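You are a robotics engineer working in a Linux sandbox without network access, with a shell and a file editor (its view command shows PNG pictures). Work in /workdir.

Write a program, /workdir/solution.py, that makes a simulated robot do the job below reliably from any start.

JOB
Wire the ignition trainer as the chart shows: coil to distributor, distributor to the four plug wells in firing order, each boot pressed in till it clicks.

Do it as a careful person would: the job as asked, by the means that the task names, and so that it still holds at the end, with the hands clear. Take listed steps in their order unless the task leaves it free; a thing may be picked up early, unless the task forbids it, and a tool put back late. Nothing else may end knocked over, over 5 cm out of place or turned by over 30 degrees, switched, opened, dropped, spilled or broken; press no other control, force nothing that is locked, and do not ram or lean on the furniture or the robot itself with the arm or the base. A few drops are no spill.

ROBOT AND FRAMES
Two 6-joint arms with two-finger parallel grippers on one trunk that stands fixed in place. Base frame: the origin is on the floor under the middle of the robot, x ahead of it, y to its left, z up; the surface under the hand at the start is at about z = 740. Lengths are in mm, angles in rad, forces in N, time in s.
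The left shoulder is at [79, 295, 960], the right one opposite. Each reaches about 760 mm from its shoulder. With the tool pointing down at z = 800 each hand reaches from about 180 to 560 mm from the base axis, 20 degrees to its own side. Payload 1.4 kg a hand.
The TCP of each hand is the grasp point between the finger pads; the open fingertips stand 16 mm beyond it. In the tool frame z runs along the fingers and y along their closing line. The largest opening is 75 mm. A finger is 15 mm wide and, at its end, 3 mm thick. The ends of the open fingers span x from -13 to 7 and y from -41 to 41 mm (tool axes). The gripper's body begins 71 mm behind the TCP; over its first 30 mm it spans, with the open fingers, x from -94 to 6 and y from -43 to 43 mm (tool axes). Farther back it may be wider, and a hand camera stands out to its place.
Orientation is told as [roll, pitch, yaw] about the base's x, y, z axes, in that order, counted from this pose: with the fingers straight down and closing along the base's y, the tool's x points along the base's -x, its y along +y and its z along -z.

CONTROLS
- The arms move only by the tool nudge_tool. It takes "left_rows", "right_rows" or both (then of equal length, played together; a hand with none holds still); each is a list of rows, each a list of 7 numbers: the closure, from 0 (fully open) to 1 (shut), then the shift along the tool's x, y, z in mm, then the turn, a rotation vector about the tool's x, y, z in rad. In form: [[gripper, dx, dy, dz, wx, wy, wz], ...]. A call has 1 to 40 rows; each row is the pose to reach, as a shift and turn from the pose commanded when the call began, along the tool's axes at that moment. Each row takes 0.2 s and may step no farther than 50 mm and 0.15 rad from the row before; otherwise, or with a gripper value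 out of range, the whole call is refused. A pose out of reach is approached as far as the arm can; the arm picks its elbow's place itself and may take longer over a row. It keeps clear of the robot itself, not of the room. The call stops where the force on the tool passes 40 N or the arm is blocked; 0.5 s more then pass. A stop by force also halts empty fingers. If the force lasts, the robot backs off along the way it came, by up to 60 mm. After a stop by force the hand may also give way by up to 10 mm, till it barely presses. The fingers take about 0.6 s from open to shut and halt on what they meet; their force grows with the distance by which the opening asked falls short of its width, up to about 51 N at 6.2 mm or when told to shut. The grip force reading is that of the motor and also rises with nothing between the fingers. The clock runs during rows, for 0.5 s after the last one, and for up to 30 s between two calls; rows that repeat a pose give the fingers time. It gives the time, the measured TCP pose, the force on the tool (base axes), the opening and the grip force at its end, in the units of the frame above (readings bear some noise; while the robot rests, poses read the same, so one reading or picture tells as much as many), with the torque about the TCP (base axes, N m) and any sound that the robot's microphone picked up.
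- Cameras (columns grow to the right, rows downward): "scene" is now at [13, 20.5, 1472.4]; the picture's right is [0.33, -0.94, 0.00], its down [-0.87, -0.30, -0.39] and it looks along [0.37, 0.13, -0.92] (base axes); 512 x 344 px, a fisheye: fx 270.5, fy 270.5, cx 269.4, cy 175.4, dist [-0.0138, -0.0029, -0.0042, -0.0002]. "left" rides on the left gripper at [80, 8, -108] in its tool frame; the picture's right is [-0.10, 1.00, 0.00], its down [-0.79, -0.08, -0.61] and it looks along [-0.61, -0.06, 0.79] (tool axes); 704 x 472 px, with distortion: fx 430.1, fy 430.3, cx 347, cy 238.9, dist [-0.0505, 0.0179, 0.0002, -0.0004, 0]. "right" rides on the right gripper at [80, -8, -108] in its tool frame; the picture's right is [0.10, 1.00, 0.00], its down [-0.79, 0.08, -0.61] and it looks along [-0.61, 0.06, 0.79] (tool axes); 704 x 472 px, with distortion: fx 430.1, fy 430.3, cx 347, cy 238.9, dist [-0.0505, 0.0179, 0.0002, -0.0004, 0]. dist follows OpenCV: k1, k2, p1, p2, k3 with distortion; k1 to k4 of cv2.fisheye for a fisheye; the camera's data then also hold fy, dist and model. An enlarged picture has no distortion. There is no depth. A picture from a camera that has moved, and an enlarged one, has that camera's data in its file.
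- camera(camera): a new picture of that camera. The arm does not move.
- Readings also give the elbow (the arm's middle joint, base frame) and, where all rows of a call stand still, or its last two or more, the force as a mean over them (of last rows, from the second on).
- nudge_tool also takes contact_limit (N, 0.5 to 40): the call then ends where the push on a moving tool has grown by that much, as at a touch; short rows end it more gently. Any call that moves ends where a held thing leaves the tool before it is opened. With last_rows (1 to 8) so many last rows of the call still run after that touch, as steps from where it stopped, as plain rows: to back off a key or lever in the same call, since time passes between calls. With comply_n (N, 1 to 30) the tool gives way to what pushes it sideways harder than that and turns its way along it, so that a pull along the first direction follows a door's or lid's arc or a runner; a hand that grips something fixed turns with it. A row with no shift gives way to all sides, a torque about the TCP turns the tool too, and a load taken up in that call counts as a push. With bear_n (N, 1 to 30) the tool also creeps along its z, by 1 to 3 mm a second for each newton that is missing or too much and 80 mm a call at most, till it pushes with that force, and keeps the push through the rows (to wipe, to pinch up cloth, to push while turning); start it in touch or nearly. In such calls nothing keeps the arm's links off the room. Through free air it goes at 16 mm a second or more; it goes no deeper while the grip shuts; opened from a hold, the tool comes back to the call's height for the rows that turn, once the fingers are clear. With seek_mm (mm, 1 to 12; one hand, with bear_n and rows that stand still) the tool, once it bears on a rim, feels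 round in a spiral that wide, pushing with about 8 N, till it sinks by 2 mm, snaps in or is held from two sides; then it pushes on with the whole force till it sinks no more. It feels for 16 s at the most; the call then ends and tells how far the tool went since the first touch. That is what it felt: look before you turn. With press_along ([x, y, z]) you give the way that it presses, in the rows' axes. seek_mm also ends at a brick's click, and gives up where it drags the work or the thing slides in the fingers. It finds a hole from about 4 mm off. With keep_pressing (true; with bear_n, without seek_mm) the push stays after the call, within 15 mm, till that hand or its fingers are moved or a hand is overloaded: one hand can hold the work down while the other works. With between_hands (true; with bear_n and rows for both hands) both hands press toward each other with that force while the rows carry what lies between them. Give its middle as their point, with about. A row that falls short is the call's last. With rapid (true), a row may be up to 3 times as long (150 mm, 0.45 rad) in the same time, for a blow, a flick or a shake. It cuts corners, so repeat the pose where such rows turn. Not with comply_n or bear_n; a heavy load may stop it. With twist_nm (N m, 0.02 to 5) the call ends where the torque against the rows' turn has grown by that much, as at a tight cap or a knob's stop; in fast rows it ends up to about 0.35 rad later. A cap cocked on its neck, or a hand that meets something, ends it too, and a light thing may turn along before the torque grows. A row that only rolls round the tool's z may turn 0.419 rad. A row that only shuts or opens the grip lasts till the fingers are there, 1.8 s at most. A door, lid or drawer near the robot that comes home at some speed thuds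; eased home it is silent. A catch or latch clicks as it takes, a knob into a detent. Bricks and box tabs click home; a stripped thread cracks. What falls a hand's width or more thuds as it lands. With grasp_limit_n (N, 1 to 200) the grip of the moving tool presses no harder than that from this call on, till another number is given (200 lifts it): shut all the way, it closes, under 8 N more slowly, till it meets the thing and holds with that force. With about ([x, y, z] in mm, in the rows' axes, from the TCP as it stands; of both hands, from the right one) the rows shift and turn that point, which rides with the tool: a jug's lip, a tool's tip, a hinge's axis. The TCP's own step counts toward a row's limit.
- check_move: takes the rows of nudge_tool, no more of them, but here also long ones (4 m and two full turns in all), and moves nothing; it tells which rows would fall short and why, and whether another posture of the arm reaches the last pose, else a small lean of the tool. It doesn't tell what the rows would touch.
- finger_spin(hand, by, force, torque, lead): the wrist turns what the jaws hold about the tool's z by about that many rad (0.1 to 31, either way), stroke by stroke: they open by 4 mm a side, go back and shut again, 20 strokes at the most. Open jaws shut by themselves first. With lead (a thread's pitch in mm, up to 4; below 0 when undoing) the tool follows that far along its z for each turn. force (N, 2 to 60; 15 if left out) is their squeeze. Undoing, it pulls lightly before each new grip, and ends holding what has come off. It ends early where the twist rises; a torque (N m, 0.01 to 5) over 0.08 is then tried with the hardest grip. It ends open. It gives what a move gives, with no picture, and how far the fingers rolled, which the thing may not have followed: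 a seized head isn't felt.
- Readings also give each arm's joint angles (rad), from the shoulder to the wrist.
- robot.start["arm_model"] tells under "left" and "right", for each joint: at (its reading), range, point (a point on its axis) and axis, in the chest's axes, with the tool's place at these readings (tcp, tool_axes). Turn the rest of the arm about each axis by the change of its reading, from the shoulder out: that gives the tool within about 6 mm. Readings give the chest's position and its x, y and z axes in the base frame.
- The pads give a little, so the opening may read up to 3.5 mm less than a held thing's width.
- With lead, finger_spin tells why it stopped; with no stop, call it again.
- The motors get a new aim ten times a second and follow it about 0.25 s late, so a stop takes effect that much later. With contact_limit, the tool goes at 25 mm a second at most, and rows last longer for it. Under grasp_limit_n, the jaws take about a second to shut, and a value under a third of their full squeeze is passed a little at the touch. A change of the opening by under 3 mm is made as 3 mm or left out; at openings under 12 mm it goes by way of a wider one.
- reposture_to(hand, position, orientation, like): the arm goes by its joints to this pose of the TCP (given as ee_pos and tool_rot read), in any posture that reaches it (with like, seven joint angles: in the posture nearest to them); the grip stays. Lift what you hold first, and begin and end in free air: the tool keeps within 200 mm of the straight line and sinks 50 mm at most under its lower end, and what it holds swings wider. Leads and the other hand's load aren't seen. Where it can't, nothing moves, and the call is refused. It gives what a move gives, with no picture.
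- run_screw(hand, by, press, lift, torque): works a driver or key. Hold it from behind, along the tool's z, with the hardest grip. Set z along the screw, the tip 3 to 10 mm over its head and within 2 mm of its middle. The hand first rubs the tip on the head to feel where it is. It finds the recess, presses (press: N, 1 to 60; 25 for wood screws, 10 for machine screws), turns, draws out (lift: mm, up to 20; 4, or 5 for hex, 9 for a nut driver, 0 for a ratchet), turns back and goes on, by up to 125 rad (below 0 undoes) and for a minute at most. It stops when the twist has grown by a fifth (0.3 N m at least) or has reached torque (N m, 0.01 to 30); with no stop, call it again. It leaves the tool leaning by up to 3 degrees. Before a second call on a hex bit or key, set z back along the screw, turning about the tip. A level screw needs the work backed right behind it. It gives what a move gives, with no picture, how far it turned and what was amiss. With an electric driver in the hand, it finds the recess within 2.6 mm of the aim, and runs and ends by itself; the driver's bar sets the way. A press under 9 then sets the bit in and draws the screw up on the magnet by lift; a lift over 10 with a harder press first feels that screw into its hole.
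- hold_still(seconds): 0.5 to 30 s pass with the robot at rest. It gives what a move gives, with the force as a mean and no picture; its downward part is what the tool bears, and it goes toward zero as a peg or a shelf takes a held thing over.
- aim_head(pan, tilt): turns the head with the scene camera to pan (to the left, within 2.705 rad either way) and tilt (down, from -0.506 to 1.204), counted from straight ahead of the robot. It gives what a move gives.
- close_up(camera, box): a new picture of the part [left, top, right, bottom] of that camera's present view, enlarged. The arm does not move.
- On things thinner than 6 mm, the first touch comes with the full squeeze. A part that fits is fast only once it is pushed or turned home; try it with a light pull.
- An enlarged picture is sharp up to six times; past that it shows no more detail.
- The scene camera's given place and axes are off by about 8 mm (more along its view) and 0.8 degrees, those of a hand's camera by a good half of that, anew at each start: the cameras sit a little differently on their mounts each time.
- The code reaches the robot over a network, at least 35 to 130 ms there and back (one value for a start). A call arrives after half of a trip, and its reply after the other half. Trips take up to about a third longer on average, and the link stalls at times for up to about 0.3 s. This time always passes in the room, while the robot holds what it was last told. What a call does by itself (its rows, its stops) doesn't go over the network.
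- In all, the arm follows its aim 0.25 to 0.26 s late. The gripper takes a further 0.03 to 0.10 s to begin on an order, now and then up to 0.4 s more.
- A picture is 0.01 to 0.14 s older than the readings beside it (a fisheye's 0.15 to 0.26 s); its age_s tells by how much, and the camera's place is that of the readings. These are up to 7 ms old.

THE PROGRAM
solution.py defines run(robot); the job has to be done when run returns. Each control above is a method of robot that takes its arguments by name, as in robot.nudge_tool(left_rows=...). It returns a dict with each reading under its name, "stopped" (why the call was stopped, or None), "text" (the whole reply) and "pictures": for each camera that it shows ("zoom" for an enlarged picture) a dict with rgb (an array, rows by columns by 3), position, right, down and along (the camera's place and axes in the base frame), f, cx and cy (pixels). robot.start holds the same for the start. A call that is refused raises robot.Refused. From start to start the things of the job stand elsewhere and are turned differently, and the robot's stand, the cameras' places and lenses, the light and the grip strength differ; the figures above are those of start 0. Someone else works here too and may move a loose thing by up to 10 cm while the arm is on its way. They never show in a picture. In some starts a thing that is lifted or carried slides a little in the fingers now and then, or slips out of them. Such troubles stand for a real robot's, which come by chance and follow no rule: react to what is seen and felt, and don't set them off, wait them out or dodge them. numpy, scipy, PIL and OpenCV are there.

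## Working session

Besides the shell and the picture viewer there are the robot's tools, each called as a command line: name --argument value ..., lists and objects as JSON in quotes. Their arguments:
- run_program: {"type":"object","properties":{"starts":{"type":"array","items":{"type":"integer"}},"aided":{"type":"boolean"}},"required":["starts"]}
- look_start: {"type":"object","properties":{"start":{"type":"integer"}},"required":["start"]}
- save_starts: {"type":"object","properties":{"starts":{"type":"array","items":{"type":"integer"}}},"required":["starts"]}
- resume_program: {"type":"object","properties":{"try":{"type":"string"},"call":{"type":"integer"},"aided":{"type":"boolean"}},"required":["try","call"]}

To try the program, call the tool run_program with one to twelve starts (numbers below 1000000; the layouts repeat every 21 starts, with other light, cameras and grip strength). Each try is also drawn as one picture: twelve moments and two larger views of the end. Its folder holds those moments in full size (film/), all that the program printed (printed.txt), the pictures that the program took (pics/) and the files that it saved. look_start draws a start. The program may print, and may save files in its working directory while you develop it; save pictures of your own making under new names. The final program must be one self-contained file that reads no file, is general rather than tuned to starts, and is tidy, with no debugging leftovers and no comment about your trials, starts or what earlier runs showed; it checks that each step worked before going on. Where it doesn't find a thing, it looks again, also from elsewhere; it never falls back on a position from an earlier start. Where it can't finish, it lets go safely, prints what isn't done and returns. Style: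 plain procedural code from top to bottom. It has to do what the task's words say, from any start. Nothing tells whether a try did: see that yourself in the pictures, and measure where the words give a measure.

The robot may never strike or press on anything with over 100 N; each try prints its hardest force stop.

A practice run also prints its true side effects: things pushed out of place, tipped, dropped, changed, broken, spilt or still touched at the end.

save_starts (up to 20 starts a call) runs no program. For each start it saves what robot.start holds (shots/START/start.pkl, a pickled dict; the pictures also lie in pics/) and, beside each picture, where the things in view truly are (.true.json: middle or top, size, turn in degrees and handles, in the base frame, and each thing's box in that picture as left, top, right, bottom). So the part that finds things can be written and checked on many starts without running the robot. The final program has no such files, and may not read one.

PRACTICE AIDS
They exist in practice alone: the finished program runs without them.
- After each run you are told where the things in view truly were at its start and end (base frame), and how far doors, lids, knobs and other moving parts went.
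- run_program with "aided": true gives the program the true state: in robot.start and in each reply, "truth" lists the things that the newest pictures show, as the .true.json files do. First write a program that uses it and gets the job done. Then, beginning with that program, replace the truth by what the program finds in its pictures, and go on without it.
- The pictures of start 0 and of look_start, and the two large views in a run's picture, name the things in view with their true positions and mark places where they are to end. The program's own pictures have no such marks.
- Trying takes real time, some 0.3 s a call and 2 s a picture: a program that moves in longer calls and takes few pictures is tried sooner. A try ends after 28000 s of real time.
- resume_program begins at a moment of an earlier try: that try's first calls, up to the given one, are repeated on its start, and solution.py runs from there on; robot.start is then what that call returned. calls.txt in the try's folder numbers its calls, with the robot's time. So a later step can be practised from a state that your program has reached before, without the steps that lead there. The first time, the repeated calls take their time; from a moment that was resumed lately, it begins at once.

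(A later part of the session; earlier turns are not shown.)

```bash
cd /workdir && python final.py && cp solution.py final_v2.py && python -c "import ast;ast.parse(open('solution.py').read())" && sed -n 1,620p solution.py
```

```text
2084 lines
"""Wire the ignition trainer: coil to distributor, then the plug leads in firing order.

Lengths are in mm and angles in rad. "World" is the base frame as the scene camera sees the
trainer in it. Each arm's readings are tied to the world by an error model that every picture
of its hand camera refines.
"""
import itertools
from functools import partial
from types import SimpleNamespace

import cv2
import numpy as np
from scipy import ndimage
from scipy.sparse import coo_matrix
from scipy.sparse.csgraph import dijkstra
from scipy.spatial import cKDTree

SIDE = {"left": 1, "right": -1}
OTHER = {"left": "right", "right": "left"}
X, Y, UP = np.eye(3)
TABLE = 740.0

# The trainer in its own frame: origin under the distributor's middle, x away from the robot.
SOCKETS = {
    "coil": (0, 104, 842), "centre": (0, 0, 848),
    "tower 1": (-25, -25, 834), "tower 3": (-25, 25, 834),
    "tower 4": (25, 25, 834), "tower 2": (25, -25, 834),
    "well 1": (0, -126, 800), "well 2": (0, -214, 800),
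    "well 3": (0, -302, 800), "well 4": (0, -390, 800),
}
PLATE = (-72.0, 72.0, -459.7, 153.7, 746.0)  # near, far, right, left, top

# Boots: length and radius of the nose, and whole length without the strain relief.
BOOTS = {"short": (13.0, 4.0, 43.0), "long": (20.0, 5.5, 64.0)}
BOOT_RADIUS = 9.0

# The chart's leads in firing order: the cord's length and the sockets of its left and right end.
LEADS = {
    "coil lead": (240.0, "coil", "centre"),
    "lead 1": (280.0, "tower 1", "well 1"),
    "lead 3": (490.0, "tower 3", "well 3"),
    "lead 4": (590.0, "tower 4", "well 4"),
    "lead 2": (370.0, "tower 2", "well 2"),
}
# The last tower can only be got at from the right, so the left hand passes this lead's end on.
PASSED_ON = "lead 2"
PATIENCE = 100  # steps that are spent on one lead at most; one that fails counts fivefold
MOST_LAID = 4  # times that other leads are laid aside for one lead


# ---------------------------------------------------------------- geometry

def unit(v):
    v = np.asarray(v, float)
    return v / np.maximum(np.linalg.norm(v, axis=-1, keepdims=True), 1e-9)


def size(v):
    return np.linalg.norm(v, axis=-1)


def turn(w):
    return cv2.Rodrigues(np.asarray(w, float))[0]


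def turn_of(R):
    return cv2.Rodrigues(np.ascontiguousarray(R))[0].ravel()


def across(v, axis):
    """The unit part of v that is square to the unit vector axis."""
    return unit(v - axis * np.sum(v * axis, -1, keepdims=True))


def heading(angle):
    return np.stack([np.cos(angle), np.sin(angle), np.zeros_like(angle)], -1)


POINTING_DOWN = np.diag([-1.0, 1.0, -1.0])


def tool_axes(azimuth, tilt):
    """A tool that is swung up from straight down toward the azimuth, its camera underneath."""
    return turn(azimuth * UP) @ turn(-tilt * Y) @ POINTING_DOWN


# ---------------------------------------------------------------- kinematics

JOINT_LOW = np.array([-2.583, -1.535, 0.035, -1.535, 0.035, -2.059])
JOINT_HIGH = np.array([3.019, 2.059, 3.054, 1.535, 3.106, 2.059])
UPPER_ARM, FOREARM, WRIST_LINK = 264.0, 252.24, 74.0
WRIST_TO_TCP = np.array([44.0, 0.0, 166.3])


def about(axis, angle):
    """Rotations about a unit axis by one or many angles."""
    K, angle = np.cross(np.eye(3), axis), np.asarray(angle)[..., None, None]
    return np.eye(3) + np.sin(angle) * K + (1 - np.cos(angle)) * (K @ K)


def chain(hand, q):
    """The tool's place and axes, and the joints' places and axes, for one or many postures."""
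    s, q = SIDE[hand], np.moveaxis(q, -1, 0)
    R = about(UP, -s * q[0])
    p = (60, 300 * s, 960) + 20 * R[..., 0]
    points, axes = [p - 20 * R[..., 0]], [-s * R[..., 2]]
    for angle, link in ((q[1], (0, 0, UPPER_ARM)), (q[2] - np.pi / 2, (245, 0, 60)),
                        (q[3], (WRIST_LINK, 0, 0))):
        points.append(p)
        axes.append(R[..., 1])
        R = R @ about(Y, angle)
        p = p + R @ link
    axes.append(s * R[..., 2])
    R = R @ about(UP, s * (q[4] - np.pi / 2))
    axes.append(-s * R[..., 0])
    R = R @ about(X, -s * q[5]) @ about(Y, np.pi / 2)
    return p + R @ WRIST_TO_TCP, R, np.stack(points + [p, p], -2), np.stack(axes, -2)


def solve(hand, p, R, offsets=0.0):
    """Joint angles for one or many tool poses, and how far (rad) they stay from any limit."""
    s = SIDE[hand]
    x, y, z = R[..., 0], R[..., 1], R[..., 2]
    wrist = p - R @ WRIST_TO_TCP - (60, 300 * s, 960)
    azimuth = np.arctan2(wrist[..., 1], wrist[..., 0])
    out = np.stack([np.cos(azimuth), np.sin(azimuth), 0 * azimuth], -1)
    slope = np.arctan2(z[..., 2], np.sum(z * out, -1))
    slope = np.where(slope > np.pi / 2, slope - 2 * np.pi, slope)
    swing = np.arcsin(np.clip(np.sum(z * np.cross(UP, out), -1), -1, 1))
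    normal = np.cos(slope)[..., None] * UP - np.sin(slope)[..., None] * out
    roll = np.arctan2(np.sum(normal * y, -1), -np.sum(normal * x, -1))
    a = size(wrist[..., :2]) - 20 - WRIST_LINK * np.cos(slope)
    b = wrist[..., 2] - WRIST_LINK * np.sin(slope)
    span, spread = np.hypot(a, b), UPPER_ARM ** 2 - FOREARM ** 2
    upper = np.arctan2(b, a) + np.arccos(np.clip((span + spread / span) / (2 * UPPER_ARM), -1, 1))
    lower = np.arctan2(b, a) - np.arccos(np.clip((span - spread / span) / (2 * FOREARM), -1, 1))
    lower = lower - np.arctan2(60, 245)
    q = np.stack([-s * azimuth, np.pi / 2 - upper, upper - lower, lower - slope,
                  np.pi / 2 + s * swing, -s * roll], -1)
    room = np.minimum(q - offsets - JOINT_LOW, JOINT_HIGH - q + offsets).min(-1)
    return q, np.minimum(room, (UPPER_ARM + FOREARM - span) / 150)


def read_pose(reply, hand):
    roll, pitch, yaw = reply[hand + "_tool_rot"]
    R = turn(yaw * UP) @ turn(pitch * Y) @ turn(roll * X) @ POINTING_DOWN
    return np.array(reply[hand + "_ee_pos"], float), R


# An arm's error model: offsets of the joints, their sag under the links' weight, a shift of the
# arm's foot, and a shift and turn of the camera on its mount.
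ARM_SPREAD = np.r_[[0.03] * 6, 0.002, 0.002, 0.005, 0.005, [9.0] * 3, [4.5, 3.5, 5.5], [0.006] * 3]
LINK_WEIGHTS = np.array([0.0147, 0.0098, 0.0039, 0.0039, 0.0059])  # N m for each mm of lever


def misreading(hand, q, errors):
    """By how much the joints' true angles exceed their readings q."""
    p, R, points, axes = chain(hand, q)
    middles = np.vstack([(points[1:4] + points[2:5]) / 2, points[4], p + R @ (-44, 0, -100)])
    loads = [np.cross(UP, LINK_WEIGHTS[j - 1:] @ (middles[j - 1:] - points[j])) @ axes[j]
             for j in range(1, 5)]
    return errors[:6] + np.r_[0, errors[6:10] * loads, 0]


def true_tool(hand, q, errors):
    """Where the tool is in the world when the joints read q."""
    p, R = chain(hand, q + misreading(hand, q, errors))[:2]
    return p + errors[10:13], R


# ---------------------------------------------------------------- cameras and outlines

def camera_axes(cam):
    return np.array([cam["right"], cam["down"], cam["along"]], float)


def placed(cam, position, axes):
    return dict(cam, position=position, right=axes[0], down=axes[1], along=axes[2])


def nudged_camera(cam, change):
    """The camera after a shift (the first three values) and a turn about its own place."""
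    return placed(cam, cam["position"] + change[:3], camera_axes(cam) @ turn(change[3:6]).T)


def project(cam, points):
    local = (np.asarray(points, float) - cam["position"]) @ camera_axes(cam).T
    flat = local[..., :2] / np.maximum(local[..., 2:], 1.0)
    r2 = np.sum(flat ** 2, -1, keepdims=True)
    k = cam.get("dist")
    if cam.get("model") == "fisheye":
        angle = np.arctan(np.sqrt(r2 + 1e-12))
        flat = flat * angle * np.polyval([*k[::-1], 1], angle ** 2) / np.sqrt(r2 + 1e-12)
    elif k is not None:
        r2, skew = np.minimum(r2, 2.0), np.array([k[3], k[2]])
        radial = np.polyval([k[4], k[1], k[0], 1], r2)
        flat = flat * (radial + 2 * flat @ skew[:, None]) + r2 * skew
    return flat * (cam["f"], cam.get("fy", cam["f"])) + (cam["cx"], cam["cy"])


def ray(cam, pixels):
    pixels = np.asarray(pixels, float)
    K = np.array([[cam["f"], 0, cam["cx"]], [0, cam.get("fy", cam["f"]), cam["cy"]], [0, 0, 1]])
    undo = cv2.fisheye.undistortPoints if cam.get("model") == "fisheye" else cv2.undistortPoints
    flat = undo(pixels.reshape(-1, 1, 2), K, np.array(cam.get("dist", [0] * 4), float)) if pixels.size else pixels
    local = np.c_[flat.reshape(-1, 2), np.ones(len(flat))]
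    return unit(local @ camera_axes(cam)).reshape(*pixels.shape[:-1], 3)


def at_height(cam, pixels, z):
    d = ray(cam, pixels)
    return cam["position"] + d * (z - cam["position"][2]) / d[..., 2:]


def in_view(cam, pixels, rim=4):
    height, width = cam["rgb"].shape[:2]
    return np.all((pixels > rim) & (pixels < (width - 1 - rim, height - 1 - rim)), -1)


def prepared(picture):
    smooth = cv2.GaussianBlur(picture["rgb"].astype(np.float32), (0, 0), 0.8)
    return dict(picture, smooth=smooth, tones=np.log(smooth + 20))


def sample(image, pixels):
    grid = pixels.astype(np.float32).reshape(len(pixels), -1, 2)
    values = cv2.remap(image, grid, None, cv2.INTER_LINEAR, borderMode=cv2.BORDER_REPLICATE)
    return values.reshape(*pixels.shape[:-1], *image.shape[2:])


# An outline is an array of samples: place, direction along the edge, outward direction, and the
# way in which the colour's logarithm changes outward (all zero: any change).
DARK = np.array([1, 1, 1]) / 3
RED = np.array([-1, 0.5, 0.5])
BRASS = np.array([-0.4, -0.6, 1])
ANY = np.zeros(3)


def outline(places, along, outward, tone):
    return np.stack(np.broadcast_arrays(places, along, outward, tone), 1)


def arc(centre, radius, tone, angles, u=X, v=Y):
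    c, s = np.cos(angles)[:, None], np.sin(angles)[:, None]
    return outline(centre + radius * (c * u + s * v), c * v - s * u, c * u + s * v, tone)


def line(a, b, outward, tone, count):
    a, b = np.array(a, float), np.array(b, float)
    return outline(a + (b - a) * (np.arange(count)[:, None] + 0.5) / count, unit(b - a), outward, tone)


def flanks(eye, a, b, radius, tone, count):
    """The two sides of a cylinder from a to b, as seen from the eye."""
    axis = unit(b - a)
    toward = across(eye - a, axis)
    lean = radius / max((eye - a) @ toward, 2 * radius)
    sides = [lean * toward + s * np.sqrt(1 - lean ** 2) * np.cross(axis, toward) for s in (1, -1)]
    return np.concatenate([line(a + radius * n, b + radius * n, n, tone, count) for n in sides])


def drawn(cam, edges):
    """An outline's pixels, its outward normals there, and which samples can be seen."""
    pixels, ahead, beside = project(cam, [edges[:, 0], edges[:, 0] + 0.2 * edges[:, 1],
                                          edges[:, 0] + 0.2 * edges[:, 2]])
    normals = unit((ahead - pixels)[:, ::-1] * (1, -1))
    normals *= np.where(np.sum(normals * (beside - pixels), -1) < 0, -1, 1)[:, None]
    seen = in_view(cam, pixels) & ((edges[:, 0] - cam["position"]) @ cam["along"] > 20)
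    if "hidden" in cam:
        seen &= sample(cam["hidden"], pixels[:, None])[:, 0] == 0
    return pixels, normals, seen


def contrast(cam, pixels, step, tone):
    change = sample(cam["tones"], pixels + step) - sample(cam["tones"], pixels - step)
    return np.where(tone.any(-1), np.sum(change * tone, -1), 0.6 * size(change))


def snap(cam, edges, reach):
    """For each sample the best edge within reach (px): its pixel, its normal and a weight."""
    pixels, normals, seen = drawn(cam, edges)
    n, rows = normals[:, None], np.arange(len(edges))
    steps = np.arange(-reach - 0.5, reach + 0.6, 0.5)
    found = contrast(cam, pixels[:, None] + steps[:, None] * n, n, edges[:, None, 3])
    inner = found[:, 1:-1]
    peaks = (inner >= found[:, 2:]) & (inner > found[:, :-2])
    merit = peaks * np.sqrt(np.clip(inner, 0, 0.6)) * np.exp(-0.5 * (steps[1:-1] / reach) ** 2)
    best = merit.argmax(1)
    pixels = pixels + steps[best + 1, None] * normals
    # The edge proper lies where the colour is half way between those of its two sides.
    for _ in range(2):
        colours = sample(cam["smooth"], pixels[:, None] + np.linspace(-2, 2, 9)[:, None] * n)
        jump = colours[:, -1:] - colours[:, :1]
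        share = np.sum((colours - colours[:, :1]) * jump, -1) / (np.sum(jump ** 2, -1) + 1e-6)
        offset = 2.25 - 0.5 * np.clip(share, 0, 1).sum(1)
        pixels = pixels + np.clip(offset, -0.7, 0.7)[:, None] * normals
    return pixels, normals, seen * peaks[rows, best] * np.clip((inner[rows, best] - 0.04) / 0.1, 0, 1)


def search(views_of, prior, cov, count=6000, seed=0):
    """The values, of the many that the prior allows, at which the outlines suit their pictures best.

    views_of(values) lists pairs of a camera and an outline. Gives the values and their merit."""
    root, dice, parts = np.linalg.cholesky(cov), np.random.default_rng(seed), []
    nudged = [views_of(prior + 0.05 * column) for column in root.T]
    for k, (cam, edges) in enumerate(views_of(prior)):
        pixels, normals, seen = drawn(cam, edges)
        seen = np.flatnonzero(seen)[::1 + seen.sum() // 160]
        slopes = np.array([(project(v[k][0], v[k][1][seen, 0]) - pixels[seen]) / 0.05 for v in nudged])
        if len(seen):
            parts.append((cam, pixels[seen, None], normals[seen, None], edges[seen, None, 3], slopes))
    if not parts:
        return prior, 0.0
    slopes = np.concatenate([part[4] for part in parts], 1)
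    motion = np.einsum("inc,jnc->ij", slopes, slopes) / slopes.shape[1]
    step = max(np.sqrt(np.trace(motion)) / 6, 2.0)
    draws = 1.2 * dice.standard_normal((count, len(prior)))
    while True:
        merit = np.concatenate([
            np.clip(contrast(cam, pixels + np.einsum("di,inc->ndc", draws, slope), step * normals, tone)
                    / 0.25, -1, 1) for cam, pixels, normals, tone, slope in parts]).mean(0)
        merit -= 0.006 * np.sum(draws ** 2, 1)
        best = draws[np.argsort(-merit)[:40]]
        if step < 1.6:
            return prior + root @ best[0], merit.max()
        spread = np.linalg.cholesky(np.linalg.inv(2 * np.eye(len(prior)) + 2 * motion / step ** 2))
        draws = (best[:, None] + dice.standard_normal((40, 30, len(prior))) @ spread.T)
        draws, step = np.vstack([best, *draws]), step / 1.5


def support(views, within=1.2):
    """The share of the visible samples that lie on a fitting edge of their picture."""
    hits = total = 0
    for cam, edges in views:
        pixels, _, seen = drawn(cam, edges)
        found, _, weight = snap(cam, edges, 2 * within)
        hits += np.sum(weight * (size(found - pixels) < within))
        total += seen.sum()
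    return hits / max(total, 12)


def adjust(views_of, prior, cov, start=None, reaches=(8, 5, 3, 2, 2), noise=0.6):
    """Fit values to pictures: the values, their covariance and the support that they find."""
    x = np.array(prior if start is None else start, float)
    belief, deltas = np.linalg.inv(cov), 0.01 * np.sqrt(np.diag(cov))

    def pixels_at(values):
        return np.concatenate([project(cam, edges[:, 0]) for cam, edges in views_of(values)])

    for reach in reaches:
        found, normals, weight = (np.concatenate(part) for part in
                                  zip(*[snap(cam, edges, reach) for cam, edges in views_of(x)]))
        pixels = pixels_at(x)
        miss = np.sum((found - pixels) * normals, -1)
        J = np.stack([np.sum((pixels_at(x + d) - pixels) * normals, -1) for d in np.diag(deltas)], 1)
        J, step = J / deltas, np.zeros(len(x))
        for scale in np.linspace(reach, max(noise, reach / 4), 6):
            w = weight / (1 + ((miss - J @ step) / scale) ** 2) ** 2 / max(noise, reach / 3) ** 2
            information = belief + J.T @ (w[:, None] * J)
            step = np.linalg.solve(information, J.T @ (w * miss) + belief @ (prior - x))
        x = x + step
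    return x, np.linalg.inv(information), support(views_of(x), 2 * noise)


# ---------------------------------------------------------------- the hand and its camera

# A finger, in tool axes and outward from its inner face: its ridge on the camera's side and the
# slanting edge of its inner face.
FINGER_RIDGE = np.array([(6.5, 3, 16), (6.5, 4, 8), (6.5, 5.6, 0), (6.5, 6.7, -8), (6.5, 12.7, -24),
                         (6.5, 19.5, -40)])
FINGER_SLANT = np.array([(-4.9, 0, 16), (-8.4, 0, 12), (-14.1, 0, 6), (-20.2, 0, -2), (-29.1, 0, -16),
                         (-41.2, 0, -34)])


def mount(hand, errors=np.zeros(19)):
    """The hand camera's place and axes in the tool's frame."""
    s = SIDE[hand]
    along = unit([-0.609, -0.06 * s, 0.791])
    right = across(np.array([-0.0975 * s, 0.995, 0]), along)
    axes = np.array([right, np.cross(along, right), along])
    return np.array([79.8, 7.8 * s, -108]) + errors[13:16], axes @ turn(errors[16:19]).T


def hand_camera(hand, picture, errors):
    """The picture with the place and axes that its camera truly had, by the error model."""
    p, R = true_tool(hand, picture["joints"], errors)
    place, axes = mount(hand, errors)
    return placed(picture, p + R @ place, axes @ R.T)


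def finger_outline(opening):
    parts = []
    for s in (1, -1):
        ridge, slant = ((edge + (0, opening / 2, 0)) * (1, s, 1) for edge in (FINGER_RIDGE, FINGER_SLANT))
        parts += [line(a, b, s * Y, DARK, 4) for a, b in itertools.pairwise(ridge)]
        parts += [line(a, b, (UP - X) / 2 - s * Y, DARK, 4) for a, b in itertools.pairwise(slant)]
        parts.append(line(ridge[0] - 2.7 * s * Y, ridge[0] - 0.5 * s * Y, UP, DARK, 4))
    return np.concatenate(parts)


def blotted(cam, bodies, rim):
    """A mask of what convex bodies, given by their corners, hide from the camera."""
    mask = np.zeros(cam["rgb"].shape[:2], np.uint8)
    for corners in bodies:
        hull = cv2.convexHull(np.clip(project(cam, corners), -9000, 9000).astype(np.int32))
        cv2.fillConvexPoly(mask, hull, 1)
        cv2.polylines(mask, [hull], True, 1, rim)
    return mask


def finger_bodies(opening):
    """The fingers, slice by slice, in the tool's frame."""
    ridge = np.vstack([FINGER_RIDGE, (6.5, 27, -64)])
    bodies = []
    for s, (a, b) in itertools.product((1, -1), itertools.pairwise(ridge)):
        corners = [corner for x, y, z in (a, b) for corner in
                   ((x, y, z), (x, 0, z), (np.interp(z, (-64, -2, 16), (-62, -20.2, -4.9)), 0, z))]
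        bodies.append((np.array(corners) + (0, opening / 2, 0)) * (1, s, 1))
    return bodies + [np.array(list(itertools.product((7, -94), (-70, 70), (-56, -66))))]


def find_mount(hand, picture, opening, errors, cov):
    """Refine the camera's mount from the fingers in its picture; also tell how well they fit."""
    edges, picture = finger_outline(opening), dict(picture, hidden=0 * picture["hidden"])

    def views_of(values):
        return [(placed(picture, *mount(hand, np.r_[errors[:13], values])), edges)]

    start = search(views_of, errors[13:], cov[13:, 13:])[0]
    values, spread, fit = adjust(views_of, errors[13:], cov[13:, 13:], start, (5, 3, 2))
    errors, cov = np.r_[errors[:13], values], cov.copy()
    cov[13:, 13:] = spread + np.diag([0.3] * 3 + [0.002] * 3) ** 2
    return errors, cov, fit


PICTURE_NOISE = np.diag([0.8] * 3 + [0.004] * 3) ** 2  # of a camera's pose, beyond the error model


def learn_from(hand, pictures, edges_for, errors, cov, tries=1):
    """Fit a hand's pictures from one place to outlines in the world, and let the error model follow.

    Gives the fitted camera, the new errors and their covariance, and the fit's support."""
    def change_from(cam, values):
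        other = hand_camera(hand, pictures[0], values)
        return np.r_[other["position"] - cam["position"], turn_of(camera_axes(other).T @ camera_axes(cam))]

    def views_of(values):
        moved = nudged_camera(cam, values)
        return [(placed(picture, moved["position"], camera_axes(moved)), edges) for picture in pictures]

    cam = hand_camera(hand, pictures[0], errors)
    J = np.stack([change_from(cam, errors + d) for d in np.diag(0.01 * ARM_SPREAD)], 1) / (0.01 * ARM_SPREAD)
    S = J @ cov @ J.T + PICTURE_NOISE
    edges, fits = edges_for(cam["position"]), []
    for start in [search(views_of, np.zeros(6), S, seed=seed)[0] for seed in range(tries)]:
        edges = edges_for(cam["position"] + start[:3])
        fits.append(adjust(views_of, np.zeros(6), S, start, (6, 4, 2.5, 2), 0.8))
    change, spread, fit = max(fits, key=lambda fit: fit[2] - 0.005 * fit[0] @ np.linalg.solve(S, fit[0]))
    gain = cov @ J.T @ np.linalg.inv(S)
    learnt = errors + gain @ change
    learnt += gain @ (J @ (learnt - errors) - change_from(cam, learnt))
    return nudged_camera(cam, change), learnt, cov - gain @ (S - spread) @ gain.T, fit


# ---------------------------------------------------------------- the trainer

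# Solids are upright blocks with round corners: middle (x, y), half sizes, corner radius and top.
TRAINER_SOLIDS = np.array(
    [(0, -153, 72, 306, 0, 746), (0, -258, 34, 160, 10, 790), (0, 0, 0, 0, 48, 819), (0, 104, 0, 0, 26, 826)]
    + [(x, y, 0, 0, 16 if "well" in name else 10, z) for name, (x, y, z) in SOCKETS.items()], float)
RING = np.linspace(0, 2 * np.pi, 12, endpoint=False)


def gap_to(solids, points):
    beside = size(np.maximum(np.abs(points[..., None, :2] - solids[:, :2]) - solids[:, 2:4], 0)) - solids[:, 4]
    return np.maximum(beside, points[..., None, 2] - solids[:, 5]).min(-1)


def to_world(site, points):
    return np.asarray(points, float) @ site.axes.T + site.origin


def to_trainer(site, points):
    return (points - site.origin) @ site.axes


def with_boots(seated):
    """The trainer's solids with the boots that are in these sockets."""
    boots = [(x, y, 0, 0, BOOT_RADIUS, z + (50 if "well" in name else 36))
             for name, (x, y, z) in SOCKETS.items() if name in seated]
    return np.vstack([TRAINER_SOLIDS, *boots])


def socket_outline(name, eye, empty, count):
    """A socket's edges as seen from the eye, in the trainer's frame, with count samples on a short edge."""
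    bore, rim, wall = {"well": (5.9, 13.5, 15.6), "coil": (4.3, 8.1, 10.3)}.get(name[:4], (4.3, 7.3, 9.4))
    mouth = np.array(SOCKETS[name], float)
    sight, fan = unit(eye - mouth), np.linspace(0.5, 1.2, count)
    parts, rims = [flanks(eye, mouth - 2 * UP, mouth - 10 * UP, wall, ANY, count)], []
    angles = np.arctan2(sight[1], sight[0]) + np.r_[-fan, fan]
    if empty:
        rims.append(arc(mouth, rim, ANY, angles + np.pi * (sight[2] > 0)))
    if empty and sight[2] > 0.08:
        ring = np.linspace(0, 2 * np.pi, 3 * count, endpoint=False)
        parts.append(arc(mouth, bore, DARK if "well" in name else ANY, ring))
    if "well" not in name:
        rims.append(arc(mouth - 1.2 * UP, wall, ANY, angles[::2]))
        rims.append(arc(mouth, rim, ANY, angles[1::2]) if empty else arc(mouth, 8.9, -DARK, angles[1::2]))
    for edges in rims if sight[2] < 0.4 else ():
        edges[:, 2] = UP
        parts.append(edges)
    return np.concatenate(parts)


def trainer_outline(site, eye, seated=(), target=None):
    """The trainer's edges that can be seen from the eye, in the world; those of a target socket more densely."""
    eye, parts = to_trainer(site, eye), []
    blocks = ((PLATE, TABLE, DARK, (50, 30, 14, 14)),  # the plate, its name tag and the cover's flange
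              ((-69.2, -54.9, -353.1, -162.9, 746), 746, -DARK, (12, 12, 5, 5)),
              ((-50.2, 50.2, -434.9, -80.7, 753), 746, -DARK, (20, 0, 8, 8)))
    for (near, far, right, left, top), foot, tone, counts in blocks:
        sides = (((near, right), (near, left), -X), ((far, right), (far, left), X),
                 ((near, right), (far, right), -Y), ((near, left), (far, left), Y))
        for (a, b, outward), count in zip(sides, counts):
            z = foot if (eye[:2] - a) @ outward[:2] > 0 else top
            parts.append(line((*a, z), (*b, z), outward, tone, count))
    parts += [arc(np.array([-61, y, 749.3]), 5.3, -DARK, RING[::2]) for y in (143.2, -449.2)]
    parts += [socket_outline(name, eye, name not in seated, 10 if name == target else 4) for name in SOCKETS]
    skirt = arc(790.1 * UP, 47.7, RED, np.arctan2(eye[1], eye[0]) + np.linspace(-1.2, 1.2, 14))
    skirt[:, 2] = -UP
    edges = np.concatenate(parts + [skirt, flanks(eye, 792 * UP, 814 * UP, 47.7, RED, 6),
                                    flanks(eye, 104 * Y + 755 * UP, 104 * Y + 805 * UP, 26.7, DARK, 6)])
    sights = edges[:, :1] + unit(eye - edges[:, :1]) * np.r_[3:30:3, 30:240:7][:, None]
    edges = edges[(gap_to(with_boots(seated), sights) > -1.5).all(1)]
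    edges[:, :3] = edges[:, :3] @ site.axes.T
    edges[:, 0] += site.origin
    return edges


def spot_trainer(cam):
    """The trainer's rough place and yaw: a dark plate with a red cap, on a light table."""
    tones = cam["tones"]
    light, red = tones.mean(2), np.clip(-tones @ RED, 0, 0.4).astype(np.float32)
    near, _, right, left, top = PLATE
    ys = np.linspace(right + 15, left - 15, 16)
    plate = ([(near + 7, y, top) for y in ys if not -330 < y < -180]
             + [(near + 25, y, top) for y in (60, 100, 140, -70)] + [(x, right + 8, top) for x in (-40, 0, 40)])
    around = ([(near - 10, y, TABLE) for y in ys] + [(-30, y, 790) for y in np.linspace(-100, -420, 8)]
              + [(x, y, TABLE) for x in (-50, -20) for y in (left + 12, right - 12)])
    cap = [(x, y, 822) for x in (-35, -10, 10, 35) for y in (-12, 12)] + [(0, y, 824) for y in (-38, 38, 86, 122)]
    grid = np.stack(np.meshgrid(np.arange(330, 680, 5.0), np.arange(-150, 450, 5.0), [0]), -1).reshape(-1, 1, 3)
    found = []
    for yaw in np.linspace(-0.3, 0.3, 21):
        dark, bright, capped = (sample(image, project(cam, grid + points @ about(UP, yaw).T)).mean(1)
                                for image, points in ((light, plate), (light, around), (red, cap)))
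        merit = bright - dark + 2 * capped
        found.append((merit.max(), *grid[merit.argmax(), 0, :2], yaw))
    return np.array(max(found)[1:])


def site_at(values):
    return SimpleNamespace(origin=np.r_[values[:2], 0], yaw=values[2], axes=about(UP, values[2]))


def fit_trainer(cams, rough, seated, known):
    """The trainer's place and yaw, unless they are known, with the scene camera's error and the support for them."""
    first, doubt = site_at(rough), np.array([12, 12, 0.025]) / (1000 if known else 1)
    edges = trainer_outline(first, cams[0]["position"], seated)

    def views_of(values):
        moved, shifted = site_at(values), edges.copy()
        shifted[:, 0] = to_world(moved, to_trainer(first, edges[:, 0]))
        return [(nudged_camera(cam, values[3:]), shifted) for cam in cams]

    prior = np.r_[rough, np.zeros(6)]
    start = search(views_of, prior, np.diag([*doubt, 3, 3, 8, 0.005, 0.005, 0.005]) ** 2)[0]
    values, _, fit = adjust(views_of, prior, np.diag([*4 * doubt, 5, 5, 8, 0.008, 0.008, 0.008]) ** 2, start)
    return values, fit


# ---------------------------------------------------------------- boots in pictures

def ramp(values, low, high):
    return np.clip((values - low) / (high - low), 0, 1).astype(np.float32)


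def tinted(cam, cast=0.0):
    """The picture with maps of its light, and of how much each pixel looks like cord, brass or rubber."""
    r, g, b = np.moveaxis(cam["tones"] - cast, -1, 0)
    red, blue = ramp(r - g, 0.55, 0.85), ramp(b - r, 0.4, 0.7)
    brass = ramp(g - b, 0.1, 0.25) * ramp(r - b, 0.25, 0.45) * (1 - red)
    light = np.max([r, g, b], 0).astype(np.float32)
    level = np.percentile(light, 65)
    return dict(cam, red=red, blue=blue, brass=brass, light=light,
                rubber=ramp(level - light, 0.3, 0.55) * (1 - red) * (1 - blue))


def new_boot(kind, colour, tip, axis):
    """A boot; its axis runs from its back, where the cord enters, to its tip."""
    return SimpleNamespace(kind=kind, colour=colour, tip=tip, axis=axis, back=tip - BOOTS[kind][2] * axis)


def boot_merit(cams, boots):
    """How much the pictures look like each of many boots, from 0 to 1."""
    def look(name, alongs, asides=(0,)):
        along, aside = np.array(list(itertools.product(alongs, asides)), float).T[:, :, None]
        places = boots.back[:, None] + along * boots.axis[:, None] + aside * side[:, None]
        return sample(cam[name], project(cam, places))

    nose, radius, length = BOOTS[boots.kind]
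    body, snout = np.linspace(3, length - nose - 3, 4), length - nose + np.array([0.3, 0.7]) * nose
    merit = 1.0
    for cam in cams:
        side = unit(np.cross(boots.axis, boots.back - cam["position"]))
        cord = np.sort(look(boots.colour, (-9, -13, -18, -23), (-1.5, 1.5)), 1)[:, 3:].mean(1)
        dark = np.c_[look("rubber", body, (-7, 0, 7)), look("rubber", (-3.5,), (-2, 2))].mean(1)
        front = look("brass" if boots.kind == "short" else "rubber", snout, (2 - radius, radius - 2)).mean(1)
        level = np.median(look("light", body, (-4, 4)), 1)[:, None]
        around = np.c_[look("light", body, (-11, 11)), look("light", snout, (-radius - 3, radius + 3)),
                       look("light", (length + 3,), (-2, 2)), look("light", (-5,), (-8, 8))]
```

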